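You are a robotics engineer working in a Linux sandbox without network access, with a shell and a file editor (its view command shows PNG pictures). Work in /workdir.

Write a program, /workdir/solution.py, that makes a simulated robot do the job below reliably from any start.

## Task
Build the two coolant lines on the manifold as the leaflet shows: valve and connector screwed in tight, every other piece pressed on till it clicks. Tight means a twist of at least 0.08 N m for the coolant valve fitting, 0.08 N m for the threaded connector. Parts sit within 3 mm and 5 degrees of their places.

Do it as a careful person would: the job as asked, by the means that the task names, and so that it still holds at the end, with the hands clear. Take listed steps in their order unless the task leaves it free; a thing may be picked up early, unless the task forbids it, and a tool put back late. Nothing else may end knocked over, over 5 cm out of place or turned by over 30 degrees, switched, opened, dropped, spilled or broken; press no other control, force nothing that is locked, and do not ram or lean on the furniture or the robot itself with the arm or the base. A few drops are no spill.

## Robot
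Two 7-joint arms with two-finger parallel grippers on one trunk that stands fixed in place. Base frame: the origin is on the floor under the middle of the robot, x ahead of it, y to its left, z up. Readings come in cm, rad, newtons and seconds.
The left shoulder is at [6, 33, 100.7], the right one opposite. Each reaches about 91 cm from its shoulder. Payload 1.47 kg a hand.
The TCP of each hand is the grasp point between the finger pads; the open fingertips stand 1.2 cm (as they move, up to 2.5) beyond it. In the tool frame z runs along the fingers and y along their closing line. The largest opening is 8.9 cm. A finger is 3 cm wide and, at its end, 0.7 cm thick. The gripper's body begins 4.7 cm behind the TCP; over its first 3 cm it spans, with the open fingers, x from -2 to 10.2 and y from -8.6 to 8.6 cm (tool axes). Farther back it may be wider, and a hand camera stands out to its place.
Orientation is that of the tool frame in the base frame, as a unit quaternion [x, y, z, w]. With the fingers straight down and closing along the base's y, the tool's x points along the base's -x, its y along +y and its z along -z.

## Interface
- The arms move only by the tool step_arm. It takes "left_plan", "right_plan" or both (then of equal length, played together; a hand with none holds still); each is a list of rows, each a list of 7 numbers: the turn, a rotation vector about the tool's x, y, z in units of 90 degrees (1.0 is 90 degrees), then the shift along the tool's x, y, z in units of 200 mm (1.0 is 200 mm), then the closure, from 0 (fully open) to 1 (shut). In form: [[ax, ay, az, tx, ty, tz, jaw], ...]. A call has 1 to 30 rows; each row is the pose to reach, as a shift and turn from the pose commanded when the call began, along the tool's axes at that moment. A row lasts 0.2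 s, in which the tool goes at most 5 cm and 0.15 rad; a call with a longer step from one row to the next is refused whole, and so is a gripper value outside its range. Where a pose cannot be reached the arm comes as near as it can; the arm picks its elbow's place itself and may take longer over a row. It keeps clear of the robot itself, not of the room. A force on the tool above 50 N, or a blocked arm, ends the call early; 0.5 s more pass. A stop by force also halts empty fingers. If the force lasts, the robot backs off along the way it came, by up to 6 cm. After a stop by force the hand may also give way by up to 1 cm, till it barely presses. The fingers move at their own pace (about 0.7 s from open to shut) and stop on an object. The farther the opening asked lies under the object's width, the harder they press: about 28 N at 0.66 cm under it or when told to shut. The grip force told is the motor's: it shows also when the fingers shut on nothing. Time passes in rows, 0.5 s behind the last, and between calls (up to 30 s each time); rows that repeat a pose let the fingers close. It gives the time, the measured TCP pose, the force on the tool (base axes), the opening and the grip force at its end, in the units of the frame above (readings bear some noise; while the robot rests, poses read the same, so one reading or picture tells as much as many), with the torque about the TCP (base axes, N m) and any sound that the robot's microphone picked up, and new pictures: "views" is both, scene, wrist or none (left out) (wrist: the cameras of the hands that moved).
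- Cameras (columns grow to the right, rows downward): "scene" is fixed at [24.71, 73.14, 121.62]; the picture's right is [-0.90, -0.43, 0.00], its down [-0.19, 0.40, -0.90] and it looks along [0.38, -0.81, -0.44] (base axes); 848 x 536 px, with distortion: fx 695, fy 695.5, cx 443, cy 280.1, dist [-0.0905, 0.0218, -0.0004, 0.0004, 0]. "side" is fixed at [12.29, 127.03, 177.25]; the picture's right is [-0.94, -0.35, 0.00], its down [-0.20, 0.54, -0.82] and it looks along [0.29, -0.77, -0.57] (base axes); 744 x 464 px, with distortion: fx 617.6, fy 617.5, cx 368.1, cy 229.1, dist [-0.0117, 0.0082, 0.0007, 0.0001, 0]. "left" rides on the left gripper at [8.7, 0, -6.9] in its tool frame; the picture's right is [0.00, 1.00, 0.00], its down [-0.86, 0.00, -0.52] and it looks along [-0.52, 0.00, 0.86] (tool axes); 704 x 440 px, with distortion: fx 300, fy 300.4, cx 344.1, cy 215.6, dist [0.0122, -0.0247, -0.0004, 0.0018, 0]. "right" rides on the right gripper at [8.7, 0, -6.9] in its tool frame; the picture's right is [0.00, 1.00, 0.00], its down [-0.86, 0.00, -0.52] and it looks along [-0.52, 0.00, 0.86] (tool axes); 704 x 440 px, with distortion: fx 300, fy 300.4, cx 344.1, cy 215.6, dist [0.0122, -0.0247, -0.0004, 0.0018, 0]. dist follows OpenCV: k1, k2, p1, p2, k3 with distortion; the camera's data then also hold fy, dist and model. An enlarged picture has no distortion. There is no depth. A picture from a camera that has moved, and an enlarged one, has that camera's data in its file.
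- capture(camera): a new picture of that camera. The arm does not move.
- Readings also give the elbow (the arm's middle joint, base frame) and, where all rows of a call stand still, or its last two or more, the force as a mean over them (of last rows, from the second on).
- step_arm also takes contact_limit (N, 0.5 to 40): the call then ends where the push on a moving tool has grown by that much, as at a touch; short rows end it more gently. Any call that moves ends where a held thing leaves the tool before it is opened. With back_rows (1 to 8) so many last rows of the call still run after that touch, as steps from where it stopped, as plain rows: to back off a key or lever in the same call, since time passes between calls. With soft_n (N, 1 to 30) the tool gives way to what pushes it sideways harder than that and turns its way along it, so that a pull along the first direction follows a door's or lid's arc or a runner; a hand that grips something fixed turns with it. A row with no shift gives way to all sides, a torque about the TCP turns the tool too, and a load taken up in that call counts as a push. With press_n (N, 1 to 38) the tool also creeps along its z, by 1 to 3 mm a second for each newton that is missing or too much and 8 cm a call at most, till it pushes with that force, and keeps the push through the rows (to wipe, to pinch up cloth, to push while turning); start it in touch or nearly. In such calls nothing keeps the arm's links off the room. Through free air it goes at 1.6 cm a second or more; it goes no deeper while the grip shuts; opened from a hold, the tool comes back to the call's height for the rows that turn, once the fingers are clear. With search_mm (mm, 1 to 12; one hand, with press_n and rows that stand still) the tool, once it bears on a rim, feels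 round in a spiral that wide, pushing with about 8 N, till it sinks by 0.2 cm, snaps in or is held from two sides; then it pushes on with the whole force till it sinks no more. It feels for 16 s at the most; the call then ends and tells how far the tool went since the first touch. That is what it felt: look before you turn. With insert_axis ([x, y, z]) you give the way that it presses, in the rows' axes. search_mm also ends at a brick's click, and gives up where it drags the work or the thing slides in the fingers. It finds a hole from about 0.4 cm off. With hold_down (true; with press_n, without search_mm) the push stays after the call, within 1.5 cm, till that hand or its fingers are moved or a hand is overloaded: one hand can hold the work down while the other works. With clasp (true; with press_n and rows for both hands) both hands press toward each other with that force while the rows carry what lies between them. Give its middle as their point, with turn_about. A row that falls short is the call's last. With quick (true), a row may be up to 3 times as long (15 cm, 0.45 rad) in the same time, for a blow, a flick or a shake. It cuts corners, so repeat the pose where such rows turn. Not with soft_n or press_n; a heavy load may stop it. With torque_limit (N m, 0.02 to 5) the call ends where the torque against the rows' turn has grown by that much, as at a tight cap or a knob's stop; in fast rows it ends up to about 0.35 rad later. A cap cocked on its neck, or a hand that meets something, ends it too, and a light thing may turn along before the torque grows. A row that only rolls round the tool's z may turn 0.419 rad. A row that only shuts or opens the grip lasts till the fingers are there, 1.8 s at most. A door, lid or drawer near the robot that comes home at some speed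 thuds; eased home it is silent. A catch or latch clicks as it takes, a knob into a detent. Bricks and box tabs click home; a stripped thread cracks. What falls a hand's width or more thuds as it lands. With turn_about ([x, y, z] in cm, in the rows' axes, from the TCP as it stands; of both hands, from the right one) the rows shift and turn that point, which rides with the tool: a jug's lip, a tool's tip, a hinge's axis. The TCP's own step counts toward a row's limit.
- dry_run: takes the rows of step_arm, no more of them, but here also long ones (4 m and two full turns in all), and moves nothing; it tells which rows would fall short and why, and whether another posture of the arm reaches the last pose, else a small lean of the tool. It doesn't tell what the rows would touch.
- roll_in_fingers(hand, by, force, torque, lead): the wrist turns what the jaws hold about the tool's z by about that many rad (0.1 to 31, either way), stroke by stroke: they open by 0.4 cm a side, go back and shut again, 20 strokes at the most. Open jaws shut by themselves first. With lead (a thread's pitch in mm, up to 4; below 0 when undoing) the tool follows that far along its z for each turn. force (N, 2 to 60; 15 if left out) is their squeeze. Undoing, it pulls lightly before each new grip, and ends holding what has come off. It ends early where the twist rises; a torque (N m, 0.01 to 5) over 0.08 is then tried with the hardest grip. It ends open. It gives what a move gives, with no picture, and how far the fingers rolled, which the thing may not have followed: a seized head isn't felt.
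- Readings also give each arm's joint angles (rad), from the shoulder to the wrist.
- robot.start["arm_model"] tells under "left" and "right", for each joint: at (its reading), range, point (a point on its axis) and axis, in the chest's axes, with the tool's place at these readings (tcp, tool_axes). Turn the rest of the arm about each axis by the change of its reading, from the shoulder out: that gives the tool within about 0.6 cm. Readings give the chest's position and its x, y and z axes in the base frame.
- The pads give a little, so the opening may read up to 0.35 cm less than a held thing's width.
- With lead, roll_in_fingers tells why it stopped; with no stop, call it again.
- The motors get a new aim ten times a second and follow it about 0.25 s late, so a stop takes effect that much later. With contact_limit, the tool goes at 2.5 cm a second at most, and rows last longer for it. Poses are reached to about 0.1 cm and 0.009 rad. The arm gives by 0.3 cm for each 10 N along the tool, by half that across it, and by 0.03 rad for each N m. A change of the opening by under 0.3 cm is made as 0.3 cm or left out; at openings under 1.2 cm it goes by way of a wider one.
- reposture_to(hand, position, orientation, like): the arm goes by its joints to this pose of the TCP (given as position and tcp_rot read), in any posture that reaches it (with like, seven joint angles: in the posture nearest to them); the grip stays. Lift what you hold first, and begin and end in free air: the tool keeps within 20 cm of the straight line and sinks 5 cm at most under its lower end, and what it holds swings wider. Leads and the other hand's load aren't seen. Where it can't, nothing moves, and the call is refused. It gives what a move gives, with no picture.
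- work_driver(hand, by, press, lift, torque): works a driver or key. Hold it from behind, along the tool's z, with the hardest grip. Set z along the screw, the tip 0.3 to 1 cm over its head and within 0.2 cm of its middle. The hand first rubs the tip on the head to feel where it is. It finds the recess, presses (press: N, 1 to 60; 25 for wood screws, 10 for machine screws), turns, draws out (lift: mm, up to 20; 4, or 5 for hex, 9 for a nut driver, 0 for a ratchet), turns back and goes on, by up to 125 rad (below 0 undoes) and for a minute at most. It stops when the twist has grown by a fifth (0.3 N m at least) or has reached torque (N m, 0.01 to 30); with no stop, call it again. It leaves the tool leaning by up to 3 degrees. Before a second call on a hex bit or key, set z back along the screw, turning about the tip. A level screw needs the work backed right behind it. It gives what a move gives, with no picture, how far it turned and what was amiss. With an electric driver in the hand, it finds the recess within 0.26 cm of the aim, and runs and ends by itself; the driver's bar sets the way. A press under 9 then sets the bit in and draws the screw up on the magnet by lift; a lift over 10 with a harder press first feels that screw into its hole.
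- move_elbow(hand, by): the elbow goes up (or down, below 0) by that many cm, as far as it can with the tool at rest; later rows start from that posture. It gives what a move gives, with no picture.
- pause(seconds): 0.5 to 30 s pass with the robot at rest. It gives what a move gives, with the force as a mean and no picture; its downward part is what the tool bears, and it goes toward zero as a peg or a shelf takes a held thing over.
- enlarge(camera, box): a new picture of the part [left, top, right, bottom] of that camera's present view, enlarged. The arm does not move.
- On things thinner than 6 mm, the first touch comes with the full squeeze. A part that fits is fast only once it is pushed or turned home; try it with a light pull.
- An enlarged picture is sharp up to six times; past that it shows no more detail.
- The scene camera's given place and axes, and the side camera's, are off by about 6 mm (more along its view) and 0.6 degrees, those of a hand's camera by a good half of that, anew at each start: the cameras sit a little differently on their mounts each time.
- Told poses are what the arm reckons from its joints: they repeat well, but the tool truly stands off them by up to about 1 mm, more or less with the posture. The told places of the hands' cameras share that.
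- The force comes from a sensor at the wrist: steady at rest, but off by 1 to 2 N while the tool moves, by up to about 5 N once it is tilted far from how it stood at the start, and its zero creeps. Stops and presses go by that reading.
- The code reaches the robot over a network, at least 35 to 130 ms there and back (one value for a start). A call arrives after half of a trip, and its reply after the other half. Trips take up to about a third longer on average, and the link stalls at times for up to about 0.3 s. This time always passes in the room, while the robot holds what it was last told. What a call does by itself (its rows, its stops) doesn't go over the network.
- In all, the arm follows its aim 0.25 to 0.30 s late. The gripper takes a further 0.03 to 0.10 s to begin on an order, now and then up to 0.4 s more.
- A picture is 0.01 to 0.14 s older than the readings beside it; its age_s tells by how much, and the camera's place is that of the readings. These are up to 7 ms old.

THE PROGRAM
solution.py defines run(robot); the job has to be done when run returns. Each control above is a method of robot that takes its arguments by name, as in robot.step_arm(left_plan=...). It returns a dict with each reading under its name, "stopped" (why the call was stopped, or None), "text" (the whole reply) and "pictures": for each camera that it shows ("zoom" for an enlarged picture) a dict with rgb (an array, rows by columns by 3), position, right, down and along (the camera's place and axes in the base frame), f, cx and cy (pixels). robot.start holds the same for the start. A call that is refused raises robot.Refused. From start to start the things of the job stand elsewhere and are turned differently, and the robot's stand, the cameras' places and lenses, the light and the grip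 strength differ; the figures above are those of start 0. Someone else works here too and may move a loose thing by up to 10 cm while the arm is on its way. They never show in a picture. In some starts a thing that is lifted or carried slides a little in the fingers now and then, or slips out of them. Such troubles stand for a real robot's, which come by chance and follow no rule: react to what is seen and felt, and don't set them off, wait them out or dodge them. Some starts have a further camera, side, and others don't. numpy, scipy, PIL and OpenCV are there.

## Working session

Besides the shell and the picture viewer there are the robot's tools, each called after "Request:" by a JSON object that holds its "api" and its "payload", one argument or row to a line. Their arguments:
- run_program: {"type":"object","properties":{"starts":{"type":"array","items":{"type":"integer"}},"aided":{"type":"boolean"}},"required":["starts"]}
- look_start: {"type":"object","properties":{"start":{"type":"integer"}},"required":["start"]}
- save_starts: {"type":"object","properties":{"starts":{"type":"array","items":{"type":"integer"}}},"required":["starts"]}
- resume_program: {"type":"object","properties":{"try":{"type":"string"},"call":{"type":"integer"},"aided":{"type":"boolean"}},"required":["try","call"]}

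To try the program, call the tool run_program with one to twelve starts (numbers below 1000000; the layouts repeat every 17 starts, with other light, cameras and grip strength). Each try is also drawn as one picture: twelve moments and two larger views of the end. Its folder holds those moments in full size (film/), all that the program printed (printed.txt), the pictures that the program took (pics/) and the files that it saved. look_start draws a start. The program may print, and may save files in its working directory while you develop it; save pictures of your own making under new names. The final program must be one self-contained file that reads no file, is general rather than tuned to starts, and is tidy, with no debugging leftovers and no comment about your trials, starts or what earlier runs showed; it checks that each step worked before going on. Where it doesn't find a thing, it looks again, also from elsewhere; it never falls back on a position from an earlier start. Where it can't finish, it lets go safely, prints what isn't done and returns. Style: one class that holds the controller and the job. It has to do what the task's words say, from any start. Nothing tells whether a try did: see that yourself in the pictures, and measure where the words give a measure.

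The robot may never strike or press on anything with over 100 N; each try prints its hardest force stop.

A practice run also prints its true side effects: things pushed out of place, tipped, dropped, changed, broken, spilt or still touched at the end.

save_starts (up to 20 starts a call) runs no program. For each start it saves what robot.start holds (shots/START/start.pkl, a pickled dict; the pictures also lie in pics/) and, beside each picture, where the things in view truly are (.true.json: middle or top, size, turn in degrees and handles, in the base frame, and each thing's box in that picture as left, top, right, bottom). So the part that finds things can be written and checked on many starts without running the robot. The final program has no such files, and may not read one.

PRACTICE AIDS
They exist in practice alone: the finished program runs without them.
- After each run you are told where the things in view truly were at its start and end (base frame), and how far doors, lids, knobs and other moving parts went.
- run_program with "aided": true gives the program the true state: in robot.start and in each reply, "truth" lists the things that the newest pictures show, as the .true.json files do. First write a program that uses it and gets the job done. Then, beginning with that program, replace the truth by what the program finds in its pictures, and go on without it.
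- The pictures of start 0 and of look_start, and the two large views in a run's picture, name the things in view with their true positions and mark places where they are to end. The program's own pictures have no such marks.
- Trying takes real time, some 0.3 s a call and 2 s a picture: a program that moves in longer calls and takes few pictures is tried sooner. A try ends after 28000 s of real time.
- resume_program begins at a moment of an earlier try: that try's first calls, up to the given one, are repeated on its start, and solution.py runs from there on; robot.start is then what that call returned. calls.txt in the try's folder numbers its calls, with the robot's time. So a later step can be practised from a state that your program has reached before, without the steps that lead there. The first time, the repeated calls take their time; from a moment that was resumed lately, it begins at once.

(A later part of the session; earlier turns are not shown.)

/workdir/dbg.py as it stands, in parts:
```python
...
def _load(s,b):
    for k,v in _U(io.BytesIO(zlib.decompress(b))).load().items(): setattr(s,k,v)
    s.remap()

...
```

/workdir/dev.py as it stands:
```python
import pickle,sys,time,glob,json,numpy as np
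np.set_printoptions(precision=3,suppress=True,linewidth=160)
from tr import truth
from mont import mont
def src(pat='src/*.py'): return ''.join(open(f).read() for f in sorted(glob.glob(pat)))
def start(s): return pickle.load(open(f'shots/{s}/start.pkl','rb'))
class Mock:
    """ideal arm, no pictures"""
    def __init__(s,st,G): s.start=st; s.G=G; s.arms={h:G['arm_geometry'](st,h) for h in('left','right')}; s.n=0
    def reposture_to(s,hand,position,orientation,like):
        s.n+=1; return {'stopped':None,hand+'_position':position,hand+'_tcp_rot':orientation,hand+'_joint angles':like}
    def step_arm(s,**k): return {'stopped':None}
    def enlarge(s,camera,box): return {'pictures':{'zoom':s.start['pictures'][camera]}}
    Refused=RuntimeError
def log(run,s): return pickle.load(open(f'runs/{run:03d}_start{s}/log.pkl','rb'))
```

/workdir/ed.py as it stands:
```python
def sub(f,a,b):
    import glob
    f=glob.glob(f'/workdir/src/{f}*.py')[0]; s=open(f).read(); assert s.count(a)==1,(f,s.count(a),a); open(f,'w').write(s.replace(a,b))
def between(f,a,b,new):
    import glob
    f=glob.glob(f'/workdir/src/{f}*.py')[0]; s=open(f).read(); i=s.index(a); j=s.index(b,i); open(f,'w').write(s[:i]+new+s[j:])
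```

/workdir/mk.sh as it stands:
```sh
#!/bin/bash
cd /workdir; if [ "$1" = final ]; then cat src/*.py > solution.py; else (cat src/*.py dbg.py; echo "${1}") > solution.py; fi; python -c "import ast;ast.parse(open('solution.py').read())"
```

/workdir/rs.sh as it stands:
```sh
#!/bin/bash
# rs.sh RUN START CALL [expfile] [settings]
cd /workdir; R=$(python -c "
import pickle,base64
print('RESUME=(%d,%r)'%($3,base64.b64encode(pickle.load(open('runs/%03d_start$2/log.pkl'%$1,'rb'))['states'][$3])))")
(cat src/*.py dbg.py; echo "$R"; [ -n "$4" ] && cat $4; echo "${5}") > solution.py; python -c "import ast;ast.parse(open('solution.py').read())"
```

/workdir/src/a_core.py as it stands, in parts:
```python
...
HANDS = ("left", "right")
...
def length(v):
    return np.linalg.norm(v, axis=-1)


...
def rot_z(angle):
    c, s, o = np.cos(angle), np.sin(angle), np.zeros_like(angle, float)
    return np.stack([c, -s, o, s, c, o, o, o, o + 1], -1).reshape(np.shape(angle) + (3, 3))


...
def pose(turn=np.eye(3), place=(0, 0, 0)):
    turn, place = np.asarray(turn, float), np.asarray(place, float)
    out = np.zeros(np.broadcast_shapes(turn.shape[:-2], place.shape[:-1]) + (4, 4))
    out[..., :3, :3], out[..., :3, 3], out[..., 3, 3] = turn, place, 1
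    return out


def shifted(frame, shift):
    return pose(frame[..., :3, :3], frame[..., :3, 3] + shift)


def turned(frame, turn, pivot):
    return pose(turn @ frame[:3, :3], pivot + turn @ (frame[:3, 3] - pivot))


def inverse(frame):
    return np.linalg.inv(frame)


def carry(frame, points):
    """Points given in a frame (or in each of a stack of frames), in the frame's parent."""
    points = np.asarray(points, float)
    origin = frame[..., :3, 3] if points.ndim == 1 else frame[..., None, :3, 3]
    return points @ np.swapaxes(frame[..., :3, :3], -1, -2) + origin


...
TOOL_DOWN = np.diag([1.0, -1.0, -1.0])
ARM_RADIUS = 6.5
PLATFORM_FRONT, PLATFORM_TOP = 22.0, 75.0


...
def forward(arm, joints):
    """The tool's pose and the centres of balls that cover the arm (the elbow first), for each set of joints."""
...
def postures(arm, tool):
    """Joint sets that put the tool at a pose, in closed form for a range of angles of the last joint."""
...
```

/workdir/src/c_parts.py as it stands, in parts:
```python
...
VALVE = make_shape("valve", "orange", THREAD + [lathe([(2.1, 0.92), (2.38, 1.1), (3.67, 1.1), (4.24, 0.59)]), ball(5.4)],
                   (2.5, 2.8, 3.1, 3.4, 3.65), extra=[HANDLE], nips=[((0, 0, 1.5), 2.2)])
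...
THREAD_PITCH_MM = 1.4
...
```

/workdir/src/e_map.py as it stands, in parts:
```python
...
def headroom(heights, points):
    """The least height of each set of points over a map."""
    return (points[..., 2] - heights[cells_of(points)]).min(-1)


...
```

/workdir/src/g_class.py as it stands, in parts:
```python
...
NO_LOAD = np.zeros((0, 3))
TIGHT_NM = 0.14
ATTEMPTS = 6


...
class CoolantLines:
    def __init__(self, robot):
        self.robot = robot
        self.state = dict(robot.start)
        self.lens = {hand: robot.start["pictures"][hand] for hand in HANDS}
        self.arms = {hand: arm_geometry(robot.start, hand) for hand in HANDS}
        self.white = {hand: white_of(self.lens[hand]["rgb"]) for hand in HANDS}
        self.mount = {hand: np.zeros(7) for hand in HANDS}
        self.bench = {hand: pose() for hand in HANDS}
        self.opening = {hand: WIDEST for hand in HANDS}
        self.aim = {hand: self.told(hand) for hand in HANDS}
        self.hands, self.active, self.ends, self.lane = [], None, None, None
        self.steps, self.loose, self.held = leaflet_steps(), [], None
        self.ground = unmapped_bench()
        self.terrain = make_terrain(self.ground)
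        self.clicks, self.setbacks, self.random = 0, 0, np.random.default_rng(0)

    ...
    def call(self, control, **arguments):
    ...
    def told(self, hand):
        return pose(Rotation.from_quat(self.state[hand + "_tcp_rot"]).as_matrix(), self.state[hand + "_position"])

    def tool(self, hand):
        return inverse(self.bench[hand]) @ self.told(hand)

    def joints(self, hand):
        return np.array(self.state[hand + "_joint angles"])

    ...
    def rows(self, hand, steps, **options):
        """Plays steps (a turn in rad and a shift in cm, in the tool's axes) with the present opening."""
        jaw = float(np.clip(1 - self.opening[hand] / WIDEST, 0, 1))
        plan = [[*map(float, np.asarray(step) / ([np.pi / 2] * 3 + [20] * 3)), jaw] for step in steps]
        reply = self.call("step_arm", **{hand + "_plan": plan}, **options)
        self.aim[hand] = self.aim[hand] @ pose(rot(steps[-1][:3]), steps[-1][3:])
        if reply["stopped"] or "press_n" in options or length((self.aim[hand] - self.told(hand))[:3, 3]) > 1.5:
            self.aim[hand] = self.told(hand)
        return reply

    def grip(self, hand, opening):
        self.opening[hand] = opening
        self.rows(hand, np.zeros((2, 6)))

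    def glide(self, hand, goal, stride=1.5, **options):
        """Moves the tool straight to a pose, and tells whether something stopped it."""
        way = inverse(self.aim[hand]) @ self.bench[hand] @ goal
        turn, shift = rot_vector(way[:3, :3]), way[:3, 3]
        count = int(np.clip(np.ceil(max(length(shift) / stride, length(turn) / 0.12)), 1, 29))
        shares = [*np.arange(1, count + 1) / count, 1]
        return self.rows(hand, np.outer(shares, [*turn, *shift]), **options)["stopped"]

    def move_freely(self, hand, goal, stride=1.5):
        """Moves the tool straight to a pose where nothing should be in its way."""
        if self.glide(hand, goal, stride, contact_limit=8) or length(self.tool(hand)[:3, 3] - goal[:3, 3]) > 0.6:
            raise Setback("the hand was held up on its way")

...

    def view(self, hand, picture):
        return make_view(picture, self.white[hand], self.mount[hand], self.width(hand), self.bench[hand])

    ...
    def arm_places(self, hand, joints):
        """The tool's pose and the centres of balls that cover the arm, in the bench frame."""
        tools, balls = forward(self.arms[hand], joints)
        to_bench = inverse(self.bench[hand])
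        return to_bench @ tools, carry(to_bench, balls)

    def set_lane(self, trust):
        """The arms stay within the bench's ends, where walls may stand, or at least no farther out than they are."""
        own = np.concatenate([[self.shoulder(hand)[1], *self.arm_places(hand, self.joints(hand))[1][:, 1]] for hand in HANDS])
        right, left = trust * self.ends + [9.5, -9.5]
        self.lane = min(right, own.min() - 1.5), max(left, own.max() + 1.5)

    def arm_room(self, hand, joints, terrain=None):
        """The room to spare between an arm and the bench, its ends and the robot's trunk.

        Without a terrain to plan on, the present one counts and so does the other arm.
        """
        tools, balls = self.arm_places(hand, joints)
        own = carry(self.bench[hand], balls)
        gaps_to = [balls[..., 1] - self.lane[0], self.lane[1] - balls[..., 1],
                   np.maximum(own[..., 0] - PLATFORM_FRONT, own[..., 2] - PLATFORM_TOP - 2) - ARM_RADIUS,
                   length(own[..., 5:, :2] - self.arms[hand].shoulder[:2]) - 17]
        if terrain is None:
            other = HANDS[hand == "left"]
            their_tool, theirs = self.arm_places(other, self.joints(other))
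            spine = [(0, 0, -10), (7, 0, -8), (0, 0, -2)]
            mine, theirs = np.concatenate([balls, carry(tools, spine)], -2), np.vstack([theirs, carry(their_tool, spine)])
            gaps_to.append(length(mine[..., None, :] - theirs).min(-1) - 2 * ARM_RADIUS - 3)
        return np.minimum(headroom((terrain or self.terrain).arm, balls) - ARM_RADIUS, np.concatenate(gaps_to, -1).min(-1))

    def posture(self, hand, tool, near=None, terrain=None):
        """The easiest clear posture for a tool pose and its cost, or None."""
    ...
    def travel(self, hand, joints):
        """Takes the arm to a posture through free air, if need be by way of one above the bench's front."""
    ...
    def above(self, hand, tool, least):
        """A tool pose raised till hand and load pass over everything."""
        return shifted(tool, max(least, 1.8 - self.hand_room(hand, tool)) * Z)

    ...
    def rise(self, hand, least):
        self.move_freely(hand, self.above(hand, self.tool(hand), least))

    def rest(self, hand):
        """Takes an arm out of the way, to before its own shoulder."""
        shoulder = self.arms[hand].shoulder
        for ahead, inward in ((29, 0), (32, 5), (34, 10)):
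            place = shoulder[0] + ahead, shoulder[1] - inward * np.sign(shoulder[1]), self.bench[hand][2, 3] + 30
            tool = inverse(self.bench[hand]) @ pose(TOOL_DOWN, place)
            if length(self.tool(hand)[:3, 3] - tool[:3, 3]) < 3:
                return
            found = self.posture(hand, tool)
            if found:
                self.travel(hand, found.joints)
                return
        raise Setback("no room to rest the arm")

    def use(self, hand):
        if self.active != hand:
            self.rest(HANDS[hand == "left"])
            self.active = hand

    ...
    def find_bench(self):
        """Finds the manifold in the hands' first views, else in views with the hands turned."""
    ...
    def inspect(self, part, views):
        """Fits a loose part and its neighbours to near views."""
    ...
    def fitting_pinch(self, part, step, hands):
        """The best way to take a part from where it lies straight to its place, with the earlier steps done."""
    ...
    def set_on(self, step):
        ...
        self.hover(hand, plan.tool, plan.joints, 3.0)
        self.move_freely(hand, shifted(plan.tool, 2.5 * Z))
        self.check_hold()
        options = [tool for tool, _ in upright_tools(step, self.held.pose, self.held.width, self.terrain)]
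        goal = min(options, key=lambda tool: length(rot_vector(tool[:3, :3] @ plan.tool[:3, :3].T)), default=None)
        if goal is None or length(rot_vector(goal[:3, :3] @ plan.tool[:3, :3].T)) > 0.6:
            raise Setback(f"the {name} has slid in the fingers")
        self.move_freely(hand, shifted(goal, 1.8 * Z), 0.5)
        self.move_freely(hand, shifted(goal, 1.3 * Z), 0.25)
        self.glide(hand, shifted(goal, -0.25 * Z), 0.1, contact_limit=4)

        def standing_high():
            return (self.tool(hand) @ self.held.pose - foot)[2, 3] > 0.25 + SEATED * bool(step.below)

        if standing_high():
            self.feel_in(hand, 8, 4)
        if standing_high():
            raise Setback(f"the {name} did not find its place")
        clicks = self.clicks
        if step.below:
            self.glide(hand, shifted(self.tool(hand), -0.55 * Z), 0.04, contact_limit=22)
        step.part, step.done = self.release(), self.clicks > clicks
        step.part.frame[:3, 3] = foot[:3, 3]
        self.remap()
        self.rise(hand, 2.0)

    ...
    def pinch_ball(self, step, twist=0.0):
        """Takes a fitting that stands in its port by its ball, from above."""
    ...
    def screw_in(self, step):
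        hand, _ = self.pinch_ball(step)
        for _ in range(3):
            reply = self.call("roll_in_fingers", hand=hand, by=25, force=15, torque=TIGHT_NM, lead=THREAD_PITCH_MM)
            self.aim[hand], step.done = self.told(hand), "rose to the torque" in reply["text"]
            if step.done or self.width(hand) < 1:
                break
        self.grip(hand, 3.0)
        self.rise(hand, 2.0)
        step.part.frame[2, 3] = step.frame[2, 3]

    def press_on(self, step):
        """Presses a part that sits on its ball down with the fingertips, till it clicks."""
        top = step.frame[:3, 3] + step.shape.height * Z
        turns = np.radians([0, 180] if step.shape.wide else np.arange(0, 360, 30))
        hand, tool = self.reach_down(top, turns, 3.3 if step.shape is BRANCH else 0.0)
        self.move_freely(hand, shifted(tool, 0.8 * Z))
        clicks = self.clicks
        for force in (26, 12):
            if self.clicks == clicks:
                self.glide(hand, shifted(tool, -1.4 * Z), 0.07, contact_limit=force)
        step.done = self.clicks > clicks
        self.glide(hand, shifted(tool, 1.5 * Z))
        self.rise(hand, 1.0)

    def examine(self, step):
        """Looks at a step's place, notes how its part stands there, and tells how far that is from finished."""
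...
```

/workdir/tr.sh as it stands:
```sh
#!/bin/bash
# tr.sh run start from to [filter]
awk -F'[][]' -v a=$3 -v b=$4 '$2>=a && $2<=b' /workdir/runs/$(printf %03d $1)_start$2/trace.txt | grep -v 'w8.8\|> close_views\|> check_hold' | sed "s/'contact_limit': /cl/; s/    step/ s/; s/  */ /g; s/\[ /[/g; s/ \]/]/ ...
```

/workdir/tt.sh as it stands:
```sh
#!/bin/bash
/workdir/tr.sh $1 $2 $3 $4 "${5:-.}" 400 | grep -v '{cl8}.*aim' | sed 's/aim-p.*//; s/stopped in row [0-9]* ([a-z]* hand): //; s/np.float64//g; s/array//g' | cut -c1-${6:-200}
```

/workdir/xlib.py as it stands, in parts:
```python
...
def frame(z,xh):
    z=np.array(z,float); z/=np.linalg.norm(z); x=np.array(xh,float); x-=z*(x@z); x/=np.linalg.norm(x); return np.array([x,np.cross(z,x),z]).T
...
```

```bash
cd /workdir && grep -n "heard" runs/026_start2/trace.txt | head; ./tr.sh 26 2 111 138 . 220 | cut -c1-170;  grep -rh "heard" runs/0{1,2}*/printed.txt | head -20 | cut -c1-250
```

```text
[111] < examine valve {'score': 0.603, 'aside': 0.048, 'high': 0.489, 'tilt': 0.019, 'twist': -1.944} cpu0.6
[111] > turn_in_port valve
[114] s l p[0.02 3.64 12.76] F[-0.1 -0.3 -0.1] Tz0.0 w2.77 g0.1 aim-p[-0.02 -0.04 0.03]
[115] s l {cl8} p[0. 3.61 11.25] F[0.1 -0.1 0.] Tz0.0 w2.77 g0.1 aim-p[-0. -0.01 0.04]
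[116] s l {cl8} p[0.01 3.62 9.8] F[-0.2 -0.2 0.1] Tz0.0 w2.77 g0.0 aim-p[-0.01 -0.02 -0.01]
[117] s l p[-0.07 3.51 9.79] F[-1.59 -2.71 -0.1] Tz0.01 w1.49 g28.1 aim-p[0.07 0.09 -0.]
[118] s l p[0.04 3.58 10.04] F[-1.09 -1.31 -0.6] Tz0.01 w1.49 g28.2 aim-p[-0.04 0.02 0.02]
[119] s l p[0.03 3.63 10.09] F[0.19 1.1 0.6] Tz0.0 w1.49 g27.8 aim-p[-0.03 -0.03 -0.03]
[120] s l {cl4} p[0.01 3.63 9.86] F[0. 0. 0.2] Tz0.0 w1.49 g28.0 stopped in row 7 (left hand): TOUCH aim-p[0. 0. 0.]
[121] s l p[0.01 3.63 9.86] F[0.2 -0.1 -0.1] Tz0.0 w2.84 g0.0 aim-p[0. 0. 0.]
[122] s l {cl8} p[-0.02 3.63 12.84] F[-0.2 -0.3 -0.5] Tz-0.01 w2.84 g0.1 aim-p[0.03 -0.01 0.]
[122] > examine valve
[130] < examine valve {'score': 0.5, 'aside': 0.034, 'high': 0.53, 'tilt': 0.005, 'twist': 0.011} cpu0.5
[130] > screw_in valve
[132] s l p[-0.02 3.61 12.83] F[0.3 -0.4 -0.2] Tz0.0 w2.77 g0.1 aim-p[0.02 -0.01 -0.]
[133] s l {cl8} p[0. 3.63 11.29] F[-0.1 -0.3 0.2] Tz0.0 w2.77 g0.1 aim-p[-0. -0.03 0.04]
[134] s l {cl8} p[0.01 3.57 9.82] F[0.3 -0.5 0.1] Tz0.0 w2.77 g0.1 aim-p[-0.01 0.03 0.01]
[135] s l p[0.01 3.57 9.82] F[0.1 -0.2 0.1] Tz0.0 w1.49 g28.2 aim-p[-0.01 0.03 0.01]
[136] roll l p[-0.02 3.48 9.39] F[0. -0.2 -0.1] Tz0.0 w2.24 g0.0 fingers rolled: 18.675 strokes: 7 
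[137] roll l p[0. 3.48 9.38] F[0. -0.2 -0.4] Tz0.01 w2.24 g0.0 fingers rolled: 0.541 strokes: 2 stopped: the twist at the wrist rose to the torque asked for 
[138] s l p[0. 3.48 9.38] F[0.1 -0.3 -0.3] Tz0.0 w3.04 g0.0 aim-p[0. 0. 0.]
dn t 177.7 p [60.44, 8.64, 81.24] F [-4.9, 0.2, 22.1] T [0.05, -0.29, 0.12] w 1.99 27.6 ['heard: snap']
press t 193.8 p [62.38, 8.54, 89.4] F [-1.9, 0.8, 23.4] T [0.08, 0.13, 0.02] w 0.0 22.5 ['heard: snap']
```

```bash
cd /workdir && ./tr.sh 26 2 241 261 . 420; python an.py 26 2 '[39,40,41,42,60,61,62,63,64]' 5 380
```

```text
[241] s r {cl8} p[-1.65 -3.47 8.92] F[0. 0.6 -0.2] Tz-0.1 w2.01 g27.7 aim-p[-0.02 0.01 -0.02]
[242] s r {cl8} p[-1.65 -3.49 8.45] F[0. 0.4 -0.3] Tz-0.07 w2.01 g27.2 aim-p[-0.02 0.03 -0.05]
[243] s r {cl4} p[-1.72 -3.45 7.57] F[-1.5 -0.19 0.] Tz-0.1 w2.01 g28.1 stopped in row 12 (right hand): TOUCH aim-p[0. 0. 0.]
[244] s r {'press_n': 8, 'search_mm': 4} p[-1.84 -3.49 7.2] F[0.3 0.5 0.9] Tz-0.1 w2.01 g28.0 the right tool went since the first touch: [-0.07, -0.01, -0.2] stopped in row 3 (right hand): it sank and bears again, or is held from two sides aim-p[0. 0. 0.]
[245] s r {cl22} p[-1.81 -3.49 7.16] F[-0.7 0.6 7.3] Tz-0.11 w2.01 g27.9 aim-p[-0.03 0. -0.51]
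[246] s r p[-1.81 -3.49 7.18] F[0.1 0.4 -0.1] Tz-0.08 w2.87 g0.0 aim-p[-0.03 0. -0.53]
[247] s r {cl8} p[-1.86 -3.47 13.25] F[0. 0.4 -0.1] Tz-0.07 w2.87 g0.1 aim-p[0.05 -0.02 0.]
[247] > examine short hose
[255] < examine short hose {'score': 0.651, 'aside': 0.079, 'high': 0.218, 'tilt': 0.004, 'twist': 2.758} cpu0.4
[255] > press_on short hose
[257] s r p[0.02 -3.58 15.15] F[-0.1 0.3 0.1] Tz-0.01 w0.0 g22.4 aim-p[-0.02 -0.02 0.]
[258] s r {cl8} p[-0.02 -3.61 12.93] F[0.3 -0. 0.] Tz-0.01 w0.0 g23.0 aim-p[0.02 0.01 0.02]
[259] s r {cl26} p[0.38 -3.39 12.18] F[-1. -1. 18.2] Tz-0.01 w0.0 g22.0 aim-p[-0.38 -0.21 -1.43]
[260] s r {cl12} p[0.37 -3.39 12.18] F[-0.9 -0.9 18.2] Tz-0.01 w0.0 g22.1 aim-p[-0.37 -0.21 -1.43]
[261] s r p[0.03 -3.6 13.64] F[0.2 0.1 0.1] Tz0.0 w0.0 g22.4 aim-p[-0.03 0. 0.01]
```

View /workdir/v/a.png

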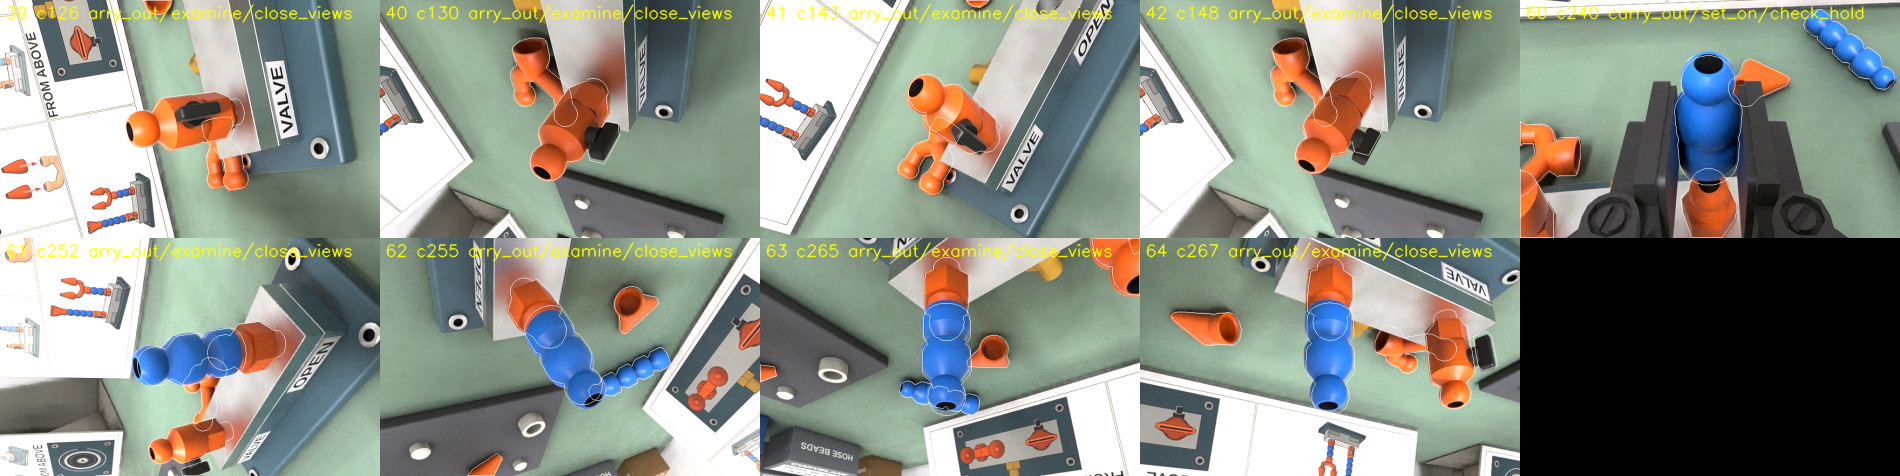

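```bash
cd /workdir && cat > st.py <<'E'
from an import *
exec(open('dbg.py').read())
def load(run,s,n):
    c=CoolantLines(Mock(start(s%17),globals())); _load(c,log(run,s)['states'][n]); return c
E
cat > t15.py <<'E'
from st import *
print(log(26,0)['states'].keys())
c=load(26,0,74); part=[p for p in c.loose if p.shape is VALVE][0]
print(c.lane, c.bench['left'][:3,3], [c.tool(h)[:3,3] for h in HANDS])
c.state['left_joint angles']=c.posture('left',inverse(c.bench['left'])@pose(TOOL_DOWN,(35,33,102)),terrain=c.terrain).joints
p=c.fitting_pinch(part,c.steps[0],['right']); up=c.above('right',p.tool,5.5); print(p.tool,up[:3,3], c.posture('right',up), c.posture('right',up,terrain=c.terrain))
print(c.arm_places('left',c.joints('left'))[1]); print(c.arm_places('right',p.joints)[1])
E
python t15.py
```

```text
dict_keys([0, 17, 37, 74])
(np.float64(-42.5), np.float64(66.5)) [62.006  5.117 71.951] [array([-27.189,  27.715,  29.999]), array([-10.986, -34.869,  16.716])]
[[ -0.518   0.855  -0.    -10.469]
 [  0.855   0.518  -0.     12.744]
 [  0.     -0.     -1.      2.6  ]
 [  0.      0.      0.      1.   ]] [-10.469  12.744   8.1  ] Record(joints=array([ 0.809,  0.942,  0.054,  1.111, -0.049,  1.09 , -1.25 ]), cost=np.float64(0.0765050054326752)) Record(joints=array([ 0.809,  0.942,  0.054,  1.111, -0.049,  1.09 , -1.25 ]), cost=np.float64(0.0765050054326752))
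[[-69.88   27.475  55.181]
 [-61.411  27.525  61.115]
 [-53.084  27.573  59.117]
 [-44.758  27.622  57.119]
 [-39.762  27.651  55.92 ]
 [-34.766  27.681  54.721]
 [-27.169  27.725  54.721]
 [-27.169  27.725  48.553]]
[[-37.044 -17.867  39.454]
 [-30.298 -10.529  42.209]
 [-25.641  -5.063  37.543]
 [-20.984   0.403  32.878]
 [-18.19    3.683  30.078]
 [-15.395   6.962  27.279]
 [-10.469  12.744  27.279]
 [-10.469  12.744  21.109]]
```

```bash
cd /workdir && cat > t15.py <<'E'
from st import *
c=load(26,0,74); part=[p for p in c.loose if p.shape is VALVE][0]
P=log(26,0)['pics']; c.inspect(part,[V(p) for p in P[-2:]])
p=c.fitting_pinch(part,c.steps[0],['right']); up=c.above('right',p.tool,5.5); print(p.tool,up[:3,3], c.posture('right',up,p.joints), c.posture('right',up,terrain=c.terrain),p.joints)
for dz in range(0,12): print(dz,len(postures(c.arms['right'],c.bench['right']@shifted(p.tool,dz*Z))),end='; ')
E
python t15.py;  ./tr.sh 26 0 74 83 | cut -c1-200; sed -n 74,83p runs/026_start0/calls.txt
```

```text
[[ -0.513   0.853   0.091 -10.434]
 [  0.84    0.521  -0.148  12.602]
 [ -0.174   0.     -0.985   2.823]
 [  0.      0.      0.      1.   ]] [-10.434  12.602   8.323] None Record(joints=array([ 0.947,  1.009, -0.107,  0.984, -0.079,  1.211, -1.2  ]), cost=np.float64(0.2854869945131825)) [ 0.898  1.088 -0.016  0.997 -0.167  1.122 -1.15 ]
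0 36; 1 36; 2 36; 3 37; 4 39; 5 40; 6 42; 7 45; 8 45; 9 47; 10 47; 11 49; [74] < survey [('bra', 0.92), ('fla', 0.91), ('rou', 0.95), ('val', 0.78), ('rou', 0.92), ('con', 0.84), ('lon', 0.87), ('sho', 0.84)] cpu16.5
[74] > carry_out valve
[74] > take valve
[74] fitting_pinch right merit2.33 val3.14 w3.15 d0.47 z[-0. -0. -1.] axis[1. 0. -0.04] foot[-3.71 0.47 1.56]
[81] fitting_pinch right merit2.77 val3.72 w3.22 d0.65 z[0.09 -0.15 -0.98] axis[0.98 0. -0.17] foot[-3.25 0.51 2.31]
[81] !! Setback: the arm cannot get above the place.
[83] !! Not done: valve, connector, short hose, branch, round nozzle, round nozzle, long hose, flat nozzle
74 100.7 s enlarge
75 116.4 s step_arm
76 119.1 s reposture_to
77 120.8 s reposture_to
78 120.8 s enlarge
79 122.7 s reposture_to
80 124.0 s reposture_to
81 124.1 s enlarge
82 127.7 s reposture_to
83 128.7 s reposture_to
```

```bash
cd /workdir && python - <<'E'
from ed import *
between('g',"        if terrain is None:\n            other","        return np.minimum(headroom((terrain",'''        other = HANDS[hand == "left"]
        other_joints = self.resting[other] if terrain else self.joints(other)
        if other_joints is not None:
            their_tool, theirs = self.arm_places(other, other_joints)
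            spine = [(0, 0, -10), (7, 0, -8), (0, 0, -2)]
            mine, theirs = np.concatenate([balls, carry(tools, spine)], -2), np.vstack([theirs, carry(their_tool, spine)])
            gaps_to.append(length(mine[..., None, :] - theirs).min(-1) - 2 * ARM_RADIUS - 3)
''')
sub('g',"Without a terrain to plan on, the present one counts and so does the other arm.","With a terrain to plan on, the other arm is taken to be at rest; else things count as they are now.")
sub('g',"        self.hands, self.active, self.ends, self.lane = [], None, None, None\n","        self.resting = dict.fromkeys(HANDS)\n        self.hands, self.active, self.ends, self.lane = [], None, None, None\n")
sub('g',"""        self.lane = min(right, own.min() - 1.5), max(left, own.max() + 1.5)
""","""        self.lane = min(right, own.min() - 1.5), max(left, own.max() + 1.5)
        self.resting = dict.fromkeys(HANDS)
        self.resting = {hand: self.rest_posture(hand) for hand in HANDS}
""")
between('g',"    def rest(self, hand):","    def use(",'''    def rest_posture(self, hand):
        """A posture out of the other arm's way: before the own shoulder, with the hand's camera turned outward."""
        shoulder, plans = self.arms[hand].shoulder, []
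        side = np.sign(shoulder[1])
        for ahead, outward, spin in product((25, 29, 34), (8, 4, 0, -5, -10), (1.5, 0.8, 0)):
            place = shoulder[0] + ahead, shoulder[1] + side * outward, self.bench[hand][2, 3] + 31
            found = self.posture(hand, inverse(self.bench[hand]) @ pose(rot_z(side * spin) @ TOOL_DOWN, place), terrain=self.terrain)
            if found:
                plans.append((0.5 * found.cost + 0.1 * (ahead - outward) - 0.5 * spin, found.joints))
        return min(plans, key=lambda plan: plan[0])[1] if plans else self.joints(hand)

    def rest(self, hand):
        if abs(self.joints(hand) - self.resting[hand]).max() > 0.1:
            self.travel(hand, self.resting[hand])

''')
sub('g',"length((self.aim[hand] - self.told(hand))[:3, 3]) > 1.5:","length((self.aim[hand] - self.told(hand))[:3, 3]) > 4:")
sub('g',"    def view(self, hand, picture):",'''    def push(self, hand, force):
        """Pushes straight down from a light touch till there is a click or this force; tells whether there was.

        The arm gives under the load, also sideways, so its aim is led on by what it has given.
        """
        start, clicks, idle = self.tool(hand), self.clicks, self.state[hand + "_ft_force"][2]
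        aim, borne = inverse(self.bench[hand]) @ self.aim[hand], 0.0
        while self.clicks == clicks and borne < force and start[2, 3] - min(aim[2, 3] + 2.5, self.tool(hand)[2, 3]) < 1.0:
            aim = shifted(aim, (start - self.tool(hand))[:3, 3] * [1, 1, 0] - np.clip((force - borne) / 20, 0.12, 0.4) * Z)
            if self.glide(hand, aim, 0.1):
                break
            borne = self.state[hand + "_ft_force"][2] - idle
        self.glide(hand, self.tool(hand), 0.4)
        return self.clicks > clicks or borne >= force

    def view(self, hand, picture):''')
sub('g',"""        self.move_freely(hand, shifted(goal, 1.3 * Z), 0.25)
""","""        self.move_freely(hand, shifted(goal, 1.3 * Z), 0.25)
        clicks = self.clicks
""")
sub('g',"""        clicks = self.clicks
        if step.below:
            self.glide(hand, shifted(self.tool(hand), -0.55 * Z), 0.04, contact_limit=22)
""","""        if step.below and self.clicks == clicks:
            self.push(hand, GRIP_BEARS)
""")
between('g',"        clicks = self.clicks\n        for force in (26, 12):","        self.rise(hand, 1.0)\n\n    def examine",'''        self.glide(hand, shifted(tool, -0.3 * Z), 0.1, contact_limit=3)
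        step.done = self.push(hand, HARDEST_PUSH)
        self.glide(hand, shifted(tool, 1.5 * Z))
''')
sub('g',"TIGHT_NM = 0.14\n","TIGHT_NM = 0.14\nGRIP_BEARS, HARDEST_PUSH = 19, 34\n")
sub('g',"""        hand, _ = self.pinch_ball(step)
""","""        \"\"\"Starts a fitting's thread under a light push, then tightens it.\"\"\"
        hand, tool = self.pinch_ball(step, -0.8)
        if step.part.frame[2, 3] > step.frame[2, 3] + 0.3:
            tool = shifted(tool, -0.3 * Z)
            self.glide(hand, tool, 0.1)
            self.glide(hand, turned(tool, rot_z(-0.8), tool[:3, 3]))
            self.glide(hand, self.tool(hand))
""")
s=open('dbg.py').read().replace("'lane',","'lane','resting',"); open('dbg.py','w').write(s)
E
cat > t15.py <<'E'
from st import *
for s in (0,4):
    c=CoolantLines(Mock(start(s),globals())); c.find_bench(); 
    for t in (.88,1):
        c.set_lane(t); print(s,np.round(c.lane),[(forward(c.arms[h],c.resting[h])[0][:3,3].round(),forward(c.arms[h],c.resting[h])[0][:2,0].round(1), c.resting[h].round(1)) for h in HANDS])
E
python t15.py;  ./mk.sh 'TRIES=1'
```

```text
0 [-39.  57.] [(array([ 31.,  41., 103.]), array([0.1, 1. ]), array([-0.4, -0.8,  0.1,  2.5,  0. ,  1.4,  1.2])), (array([ 31., -33., 103.]), array([ 0.1, -1. ]), array([-0.1, -0.8,  0.1,  2.5,  0. ,  1.4,  1.4]))]
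0 [-42.  66.] [(array([ 31.,  41., 103.]), array([0.1, 1. ]), array([-0.4, -0.8,  0.1,  2.5,  0. ,  1.4,  1.2])), (array([ 31., -37., 103.]), array([ 0.1, -1. ]), array([-0.2, -0.8,  0. ,  2.5,  0. ,  1.4,  1.3]))]
4 [-31.  56.] [(array([ 31.,  41., 103.]), array([0.1, 1. ]), array([-0.4, -0.8,  0.1,  2.5,  0. ,  1.4,  1.2])), (array([ 31., -41., 103.]), array([ 0.1, -1. ]), array([-0.7, -0.8,  0.3,  2.5,  0.2,  1.4,  0.9]))]
4 [-34.  66.] [(array([ 31.,  41., 103.]), array([0.1, 1. ]), array([-0.4, -0.8,  0.1,  2.5,  0. ,  1.4,  1.2])), (array([ 31., -41., 103.]), array([ 0.1, -1. ]), array([-0.6, -0.8,  0.2,  2.5,  0.1,  1.4,  1. ]))]
```

```bash
cd /workdir && python - <<'E'
from ed import *
sub('g',"""        gaps_to = [balls[..., 1] - self.lane[0], self.lane[1] - balls[..., 1],
""","""        mine = np.concatenate([balls, carry(tools, HAND_BALLS)], -2)
        gaps_to = [mine[..., 1] - self.lane[0], self.lane[1] - mine[..., 1],
""")
sub('g',"""            spine = [(0, 0, -10), (7, 0, -8), (0, 0, -2)]
            mine, theirs = np.concatenate([balls, carry(tools, spine)], -2), np.vstack([theirs, carry(their_tool, spine)])
""","""            theirs = np.vstack([theirs, carry(their_tool, HAND_BALLS)])
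""")
sub('a',"ARM_RADIUS = 6.5\n","ARM_RADIUS = 6.5\nHAND_BALLS = np.array([(0, 0, -10), (5, 0, -8), (0, 0, -2)])\n")
E
python t15.py;  ./mk.sh 'TRIES=1'
```

```text
0 [-39.  57.] [(array([ 31.,  41., 103.]), array([0.1, 1. ]), array([-0.4, -0.8,  0.1,  2.5,  0. ,  1.4,  1.2])), (array([ 31., -28., 103.]), array([ 0.1, -1. ]), array([ 0. , -0.8,  0.1,  2.5,  0.1,  1.4,  1.6]))]
0 [-42.  66.] [(array([ 31.,  41., 103.]), array([0.1, 1. ]), array([-0.4, -0.8,  0.1,  2.5,  0. ,  1.4,  1.2])), (array([ 31., -37., 103.]), array([1., 0.]), array([-0.1, -0.8, -0. ,  2.5, -0. ,  1.4, -0.2]))]
4 [-31.  56.] [(array([ 31.,  41., 103.]), array([0.1, 1. ]), array([-0.4, -0.8,  0.1,  2.5,  0. ,  1.4,  1.2])), (array([ 31., -41., 103.]), array([ 0.1, -1. ]), array([-0.7, -0.8,  0.3,  2.5,  0.2,  1.4,  0.9]))]
4 [-34.  66.] [(array([ 31.,  41., 103.]), array([0.1, 1. ]), array([-0.4, -0.8,  0.1,  2.5,  0. ,  1.4,  1.2])), (array([ 31., -41., 103.]), array([ 0.1, -1. ]), array([-0.6, -0.8,  0.2,  2.5,  0.1,  1.4,  1. ]))]
```

Request:
{"api": "run_program", "payload": {
  "starts": [2,0]
}}

```text
start 2: the program ran to its end; ended at 180 s after 108 calls; force stops 0; side effects: none; picture: runs/027_start2/film.png
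truly, at the start (base frame, cm): coolant valve fitting middle [74.0, 21.5, 72.9], turned -178.0 degrees; threaded connector middle [56.1, -3.8, 73.0], turned -156.0 degrees; short hose piece middle [62.5, -9.6, 73.0], turned -134.0 degrees; two-way branch middle [67.1, 5.6, 73.2], turned -179.0 degrees; round nozzle middle [50.4, -7.4, 72.8], turned -168.0 degrees; round nozzle middle [60.7, -21.9, 73.8], turned 33.0 degrees; long hose piece middle [74.2, -14.6, 73.0], turned -159.0 degrees; flat nozzle middle [71.9, -7.4, 72.8], turned 49.0 degrees; knurled chuck nut middle [58.2, 36.7, 74.3], turned -90.0 degrees; hose board middle [62.0, 22.7, 73.0], turned -90.0 degrees; depth stop middle [64.8, 36.7, 74.5], turned -90.0 degrees; chuck parts board middle [64.0, 36.7, 73.2], turned -90.0 degrees; long steel blank middle [70.6, 36.7, 77.2], turned -90.0 degrees; hose board middle [60.0, -20.5, 73.0], turned -93.0 degrees
truly, at the end (base frame, cm): coolant valve fitting middle [62.2, 4.2, 77.8], turned 153.0 degrees; threaded connector middle [56.1, -3.8, 73.0], turned -156.0 degrees; short hose piece middle [62.5, -9.6, 73.0], turned -134.0 degrees; two-way branch middle [67.1, 5.6, 73.2], turned -179.0 degrees; round nozzle middle [50.4, -7.4, 72.8], turned -168.0 degrees; round nozzle middle [60.7, -21.9, 73.8], turned 33.0 degrees; long hose piece middle [74.2, -14.6, 73.0], turned -159.0 degrees; flat nozzle middle [71.9, -7.4, 72.8], turned 49.0 degrees; hose board middle [62.0, 22.7, 73.0], turned -90.0 degrees; hose board middle [60.0, -20.5, 73.0], turned -93.0 degrees; coolant line leaflet middle [86.9, -1.7, 86.7], turned -92.0 degrees; knurled chuck nut middle [58.2, 36.7, 74.3], turned -90.0 degrees; depth stop middle [64.8, 36.7, 74.5], turned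 -90.0 degrees; chuck parts board middle [64.0, 36.7, 73.2], turned -90.0 degrees; long steel blank middle [70.6, 36.7, 77.2], turned -90.0 degrees; spares box middle [62.0, -37.8, 74.2], turned 4.0 degrees
truly, parts that move: door turns from 0 (shut) to 100 (open) degrees: 0 at the start, 0 to 0 on the way, 0 at the end
[107] Setback: the valve did not find its place.
Traceback (most recent call last):
  File "solution.py", line 1852, in run
    else: s.run()
          ~~~~~^^
  File "solution.py", line 1758, in run
    self.build()
    ~~~~~~~~~~^^
  File "solution.py", line 1754, in build
    self.rest(hand)
    ~~~~~~~~~^^^^^^
  File "solution.py", line 1245, in rest
    self.travel(hand, self.resting[hand])
    ~~~~~~~~~~~^^^^^^^^^^^^^^^^^^^^^^^^^^
  File "solution.py", line 1217, in travel
    raise Setback(f"the arm did not get through: {reply['stopped']}")
<run_path>.Setback: the arm did not get through: stopped (left hand): the held thing left the tool; the commanded pose is now the measured one

calls 108 clock 180 cpu 24

start 0: the program ran to its end; ended at 388 s after 193 calls; force stops 0; side effects: none; picture: runs/027_start0/film.png
truly, at the start (base frame, cm): coolant valve fitting middle [52.1, 17.0, 72.9], turned -149.0 degrees; threaded connector middle [61.8, -3.1, 73.0], turned 103.0 degrees; short hose piece middle [60.2, -6.9, 73.0], turned 15.0 degrees; two-way branch middle [63.4, 23.3, 73.9], turned 179.0 degrees; round nozzle middle [68.2, 15.7, 72.8], turned -95.0 degrees; round nozzle middle [60.0, 14.8, 72.8], turned 27.0 degrees; long hose piece middle [74.7, 11.9, 73.0], turned 12.0 degrees; flat nozzle middle [54.9, 10.9, 72.8], turned -21.0 degrees; hose board middle [62.0, -17.3, 73.0], turned -90.0 degrees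; hose board middle [64.1, 27.7, 73.0], turned -92.0 degrees; knurled chuck nut middle [58.2, 41.7, 74.3], turned -90.0 degrees; spares box middle [62.0, -32.8, 74.2], turned 4.0 degrees; depth stop middle [64.8, 41.7, 74.5], turned -90.0 degrees; chuck parts board middle [64.0, 41.7, 73.2], turned -90.0 degrees; long steel blank middle [70.6, 41.7, 77.2], turned -90.0 degrees; spares box middle [63.0, -41.8, 74.2], turned -3.0 degrees
truly, at the end (base frame, cm): coolant valve fitting middle [61.5, 8.9, 77.4], turned -98.0 degrees; threaded connector middle [61.8, -3.1, 73.0], turned 103.0 degrees; short hose piece middle [72.5, -6.2, 73.0], turned 176.0 degrees; two-way branch middle [63.4, 23.3, 73.9], turned 179.0 degrees; round nozzle middle [68.2, 15.7, 72.8], turned -95.0 degrees; round nozzle middle [60.0, 14.8, 72.8], turned 27.0 degrees; long hose piece middle [74.7, 11.9, 73.0], turned 12.0 degrees; flat nozzle middle [54.9, 10.9, 72.8], turned -21.0 degrees; door middle [-5.0, -52.2, 99.9], turned to 0.0 degrees (shut 0.0, open 100.0); knurled chuck nut middle [58.2, 41.7, 74.3], turned -90.0 degrees; spares box middle [62.0, -32.8, 74.2], turned 4.0 degrees; spares box middle [63.0, -41.8, 74.2], turned -3.0 degrees; depth stop middle [64.8, 41.7, 74.5], turned -90.0 degrees
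truly, parts that move: door turns from 0 (shut) to 100 (open) degrees: 0 at the start, 0 to 0 on the way, 0 at the end
[191] Setback: the fingers cannot get at the connector.
[193] Not done: connector, short hose, branch, round nozzle, round nozzle, long hose, flat nozzle
calls 193 clock 388 cpu 37
```

```bash
cd /workdir; ./tt.sh 27 2 86 110 . 260; echo; ./tt.sh 27 0 88 200 'examine|turn_in|roll|pinch|reloc|Setb|press|cl4' 230; python an.py 27 2;python an.py 27 0
```

```text
[89] fitting_pinch left merit2.01 val2.95 w3.16 d0.34 z[0. -0.17 -0.98] axis[0.98 0. -0.18] foot[-2.94 0.48 2.28]
[92] s l p[11.85 22.03 8.3] F[-0.1 -0.1 -0.2] Tz0.0 w4.32 g0.0 
[94] s l {cl3} p[11.84 22.01 2.86] F[0. 0. -0.2] Tz0.0 w4.32 g0.1 
[95] s l p[11.84 22.01 2.86] F[-0.4 -0. -0.1] Tz0.01 w3.17 g28.3 
[98] < check_hold axis[0.98 0. -0.18] x[-0.17 -0.41 -0.9] foot[-2.92 0.5 2.32] cpu0.0
[98] > set_on valve
[103] < check_hold axis[0.98 0. -0.18] x[-0.17 -0.41 -0.9] foot[-2.92 0.5 2.32] cpu0.0
[106] s l {cl4} p[-1.7 4.14 6.71] F[0.2 -0.4 1.7] Tz-0.07 w3.17 g27.8 TOUCH 
[107] s l {'press_n': 8, 'search_mm': 4} p[-1.71 4.14 6.62] F[-6.39 -1.23 11.6] Tz-0.08 w3.17 g28.0 the left tool went since the first touch: [-0.01, 0.01, -0.08] 
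[107] !! Setback: the valve did not find its place.
[108] repo l p[-2.6 2.52 13.43] F[0.9 1. -0.3] Tz-0.12 w0.0 g21.8 stopped (left hand): the held thing left the tool 

[102] s r {cl4} p[-1.78 3.22 6.8] F[0.5 0. 0.1] Tz0.14 w3.17 g27.7 TOUCH 
[104] > examine valve
[112] < examine valve {'score': 0.525, 'aside': 0.057, 'high': 0.502, 'tilt': 0.009, 'twist': -1.383} cpu0.4
[112] > turn_in_port valve
[120] s l {cl4} p[0.03 3.57 9.78] F[0.2 -0.2 0.5] Tz0.0 w1.48 g28.2 TOUCH 
[122] > examine valve
[130] < examine valve {'score': 0.581, 'aside': 0.022, 'high': 0.527, 'tilt': 0.003, 'twist': 0.055} cpu0.5
[130] > turn_in_port valve
[138] s l {cl4} p[-0.03 3.59 9.81] F[-1.6 0.79 3.1] Tz0.0 w1.44 g27.9 
[140] > examine valve
[146] < examine valve {'score': 0.602, 'aside': 0.045, 'high': 0.517, 'tilt': 0.006, 'twist': 0.02} cpu0.5
[155] roll l p[-0.03 3.54 9.45] F[0. 0. 0.1] Tz0.0 w2.23 g0.0 fingers rolled: 17.453 strokes: 7 
[156] roll l p[-0.06 3.54 9.44] F[0.1 -0.1 0.1] Tz-0.01 w2.23 g0.0 fingers rolled: 0.82 strokes: 2 stopped: the twist at the wrist rose to the torque asked for 
[158] > examine valve
[164] < examine valve {'score': 0.546, 'aside': 0.078, 'high': 0.07, 'tilt': 0.017, 'twist': -0.098} cpu0.6
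[164] fitting_pinch None
[164] > relocate connector
[164] moving_pinch None
[164] > relocate short hose
[164] moving_pinch right merit3.11 val2.56 w2.00 d0.73 z[0.33 0.09 -0.94] axis[0.94 0. 0.34] foot[-0.87 0. 1.66]
[172] moving_pinch right merit3.12 val2.81 w2.00 d0.73 z[0.17 0.04 -0.98] axis[0.98 0. 0.2] foot[-0.43 0. 1.7]
[186] fitting_pinch None
[186] > relocate connector
[186] moving_pinch right merit0.96 val1.04 w3.60 d0.39 z[0.04 -0.17 -0.98] axis[0. -1. -0.] foot[-1.11 1.8 1.81]
[191] moving_pinch None
[191] !! Setback: the fingers cannot get at the connector.
32:c86:close_ 33:c89:close_ 34:c91:take 35:c98:check_ 36:c103:check_
32:c82:close_ 33:c85:close_ 34:c87:take 35:c94:check_ 36:c99:check_ 37:c110:close_ 38:c112:close_ 39:c126:close_ 40:c130:close_ 41:c144:close_ 42:c146:close_ 43:c162:close_ 44:c164:close_ 45:c170:close_ 46:c172:close_ 47:c174:take 48:c181:check_ 49:c189:close_ 50:c191:close_
```

```bash
cd /workdir && grep -h "< calibrate_hand" runs/02[2-7]*/trace.txt | sed 's/array//g' | cut -c1-150; python an.py 27 0 '[45,46,49,50]' 4 450; cat > e8.py <<'E'
def EXP(s,robot):
    step=s.steps[0]
    def T(tag):
        r=robot.capture(camera='left'); t=[x for x in r['truth'] if 'valve' in x['name']]
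        print(tag,'yaw',t and t[0]['yaw'],t and t[0]['centre'],'F',s.state['left_ft_force'][2],'T',s.state['left_ft_torque'][2],'z',round(s.tool('left')[2,3],2),'ty',round(np.degrees(np.arctan2(s.tool('left')[1,0],s.tool('left')[0,0])),1))
    hand,tool=s.pinch_ball(step,-0.8); T('pinched')
    tool=shifted(tool,-0.3*Z); s.glide(hand,tool,0.1); T('pushed')
    s.glide(hand,turned(tool,rot_z(-0.8),tool[:3,3])); T('turned'); s.glide(hand,s.tool(hand))
    r=s.call("roll_in_fingers", hand=hand, by=16, force=15, torque=TIGHT_NM, lead=THREAD_PITCH_MM); s.aim[hand]=s.told(hand); T('rolled'); print(r['text'][-150:])
    s.grip(hand,2.8)
    tool=s.tool(hand); print(s.joints(hand))
    q=s.joints(hand)[6]; s.rows(hand,[[0,0,(-1.5-q)*i/15,0,0,0] for i in range(1,16)]); print(s.joints(hand))
    s.grip(hand,0.0); T('regrip')
    for a in [1.5,.2]+[0.1]*9:
        s.rows(hand,[[0,0,a*min(i,6)/6,0,0,0] for i in range(1,9)]); T('step')
    s.grip(hand,2.8); T('open')
E
./rs.sh 27 0 146 e8.py
```

```text
[20] < calibrate_hand right [('right', ([62.01,  0.25, 71.98]))] cpu2.5
[41] < calibrate_hand left [('right', ([62.01,  0.25, 71.98])), ('left', ([62.01,  0.21, 72.02]))] cpu3.0
[20] < calibrate_hand right [('right', ([62.01,  0.25, 71.99]))] cpu3.1
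[41] < calibrate_hand left [('right', ([62.01,  0.25, 71.99])), ('left', ([61.99,  0.22, 72.02]))] cpu2.5
[20] < calibrate_hand right [('right', ([62.02,  0.25, 71.99]))] cpu2.9
[41] < calibrate_hand left [('right', ([62.02,  0.25, 71.99])), ('left', ([62.03,  0.23, 71.99]))] cpu3.1
[17] < calibrate_hand right [('right', ([62.  ,  5.15, 71.93]))] cpu2.0
[37] < calibrate_hand left [('right', ([62.  ,  5.15, 71.93])), ('left', ([62.01,  5.12, 71.95]))] cpu2.6
[20] < calibrate_hand right [('right', ([62.03,  0.25, 71.98]))] cpu2.1
[41] < calibrate_hand left [('right', ([62.03,  0.25, 71.98])), ('left', ([62.01,  0.22, 72.03]))] cpu2.4
[18] < calibrate_hand right [('right', ([62.02,  5.14, 71.92]))] cpu2.0
[40] < calibrate_hand left [('right', ([62.02,  5.14, 71.92])), ('left', ([62.  ,  5.12, 71.98]))] cpu2.4
[20] < calibrate_hand right [('right', ([62.02,  0.24, 71.98]))] cpu2.1
[43] < calibrate_hand left [('right', ([62.02,  0.24, 71.98])), ('left', ([62.06,  0.24, 71.95]))] cpu2.4
```

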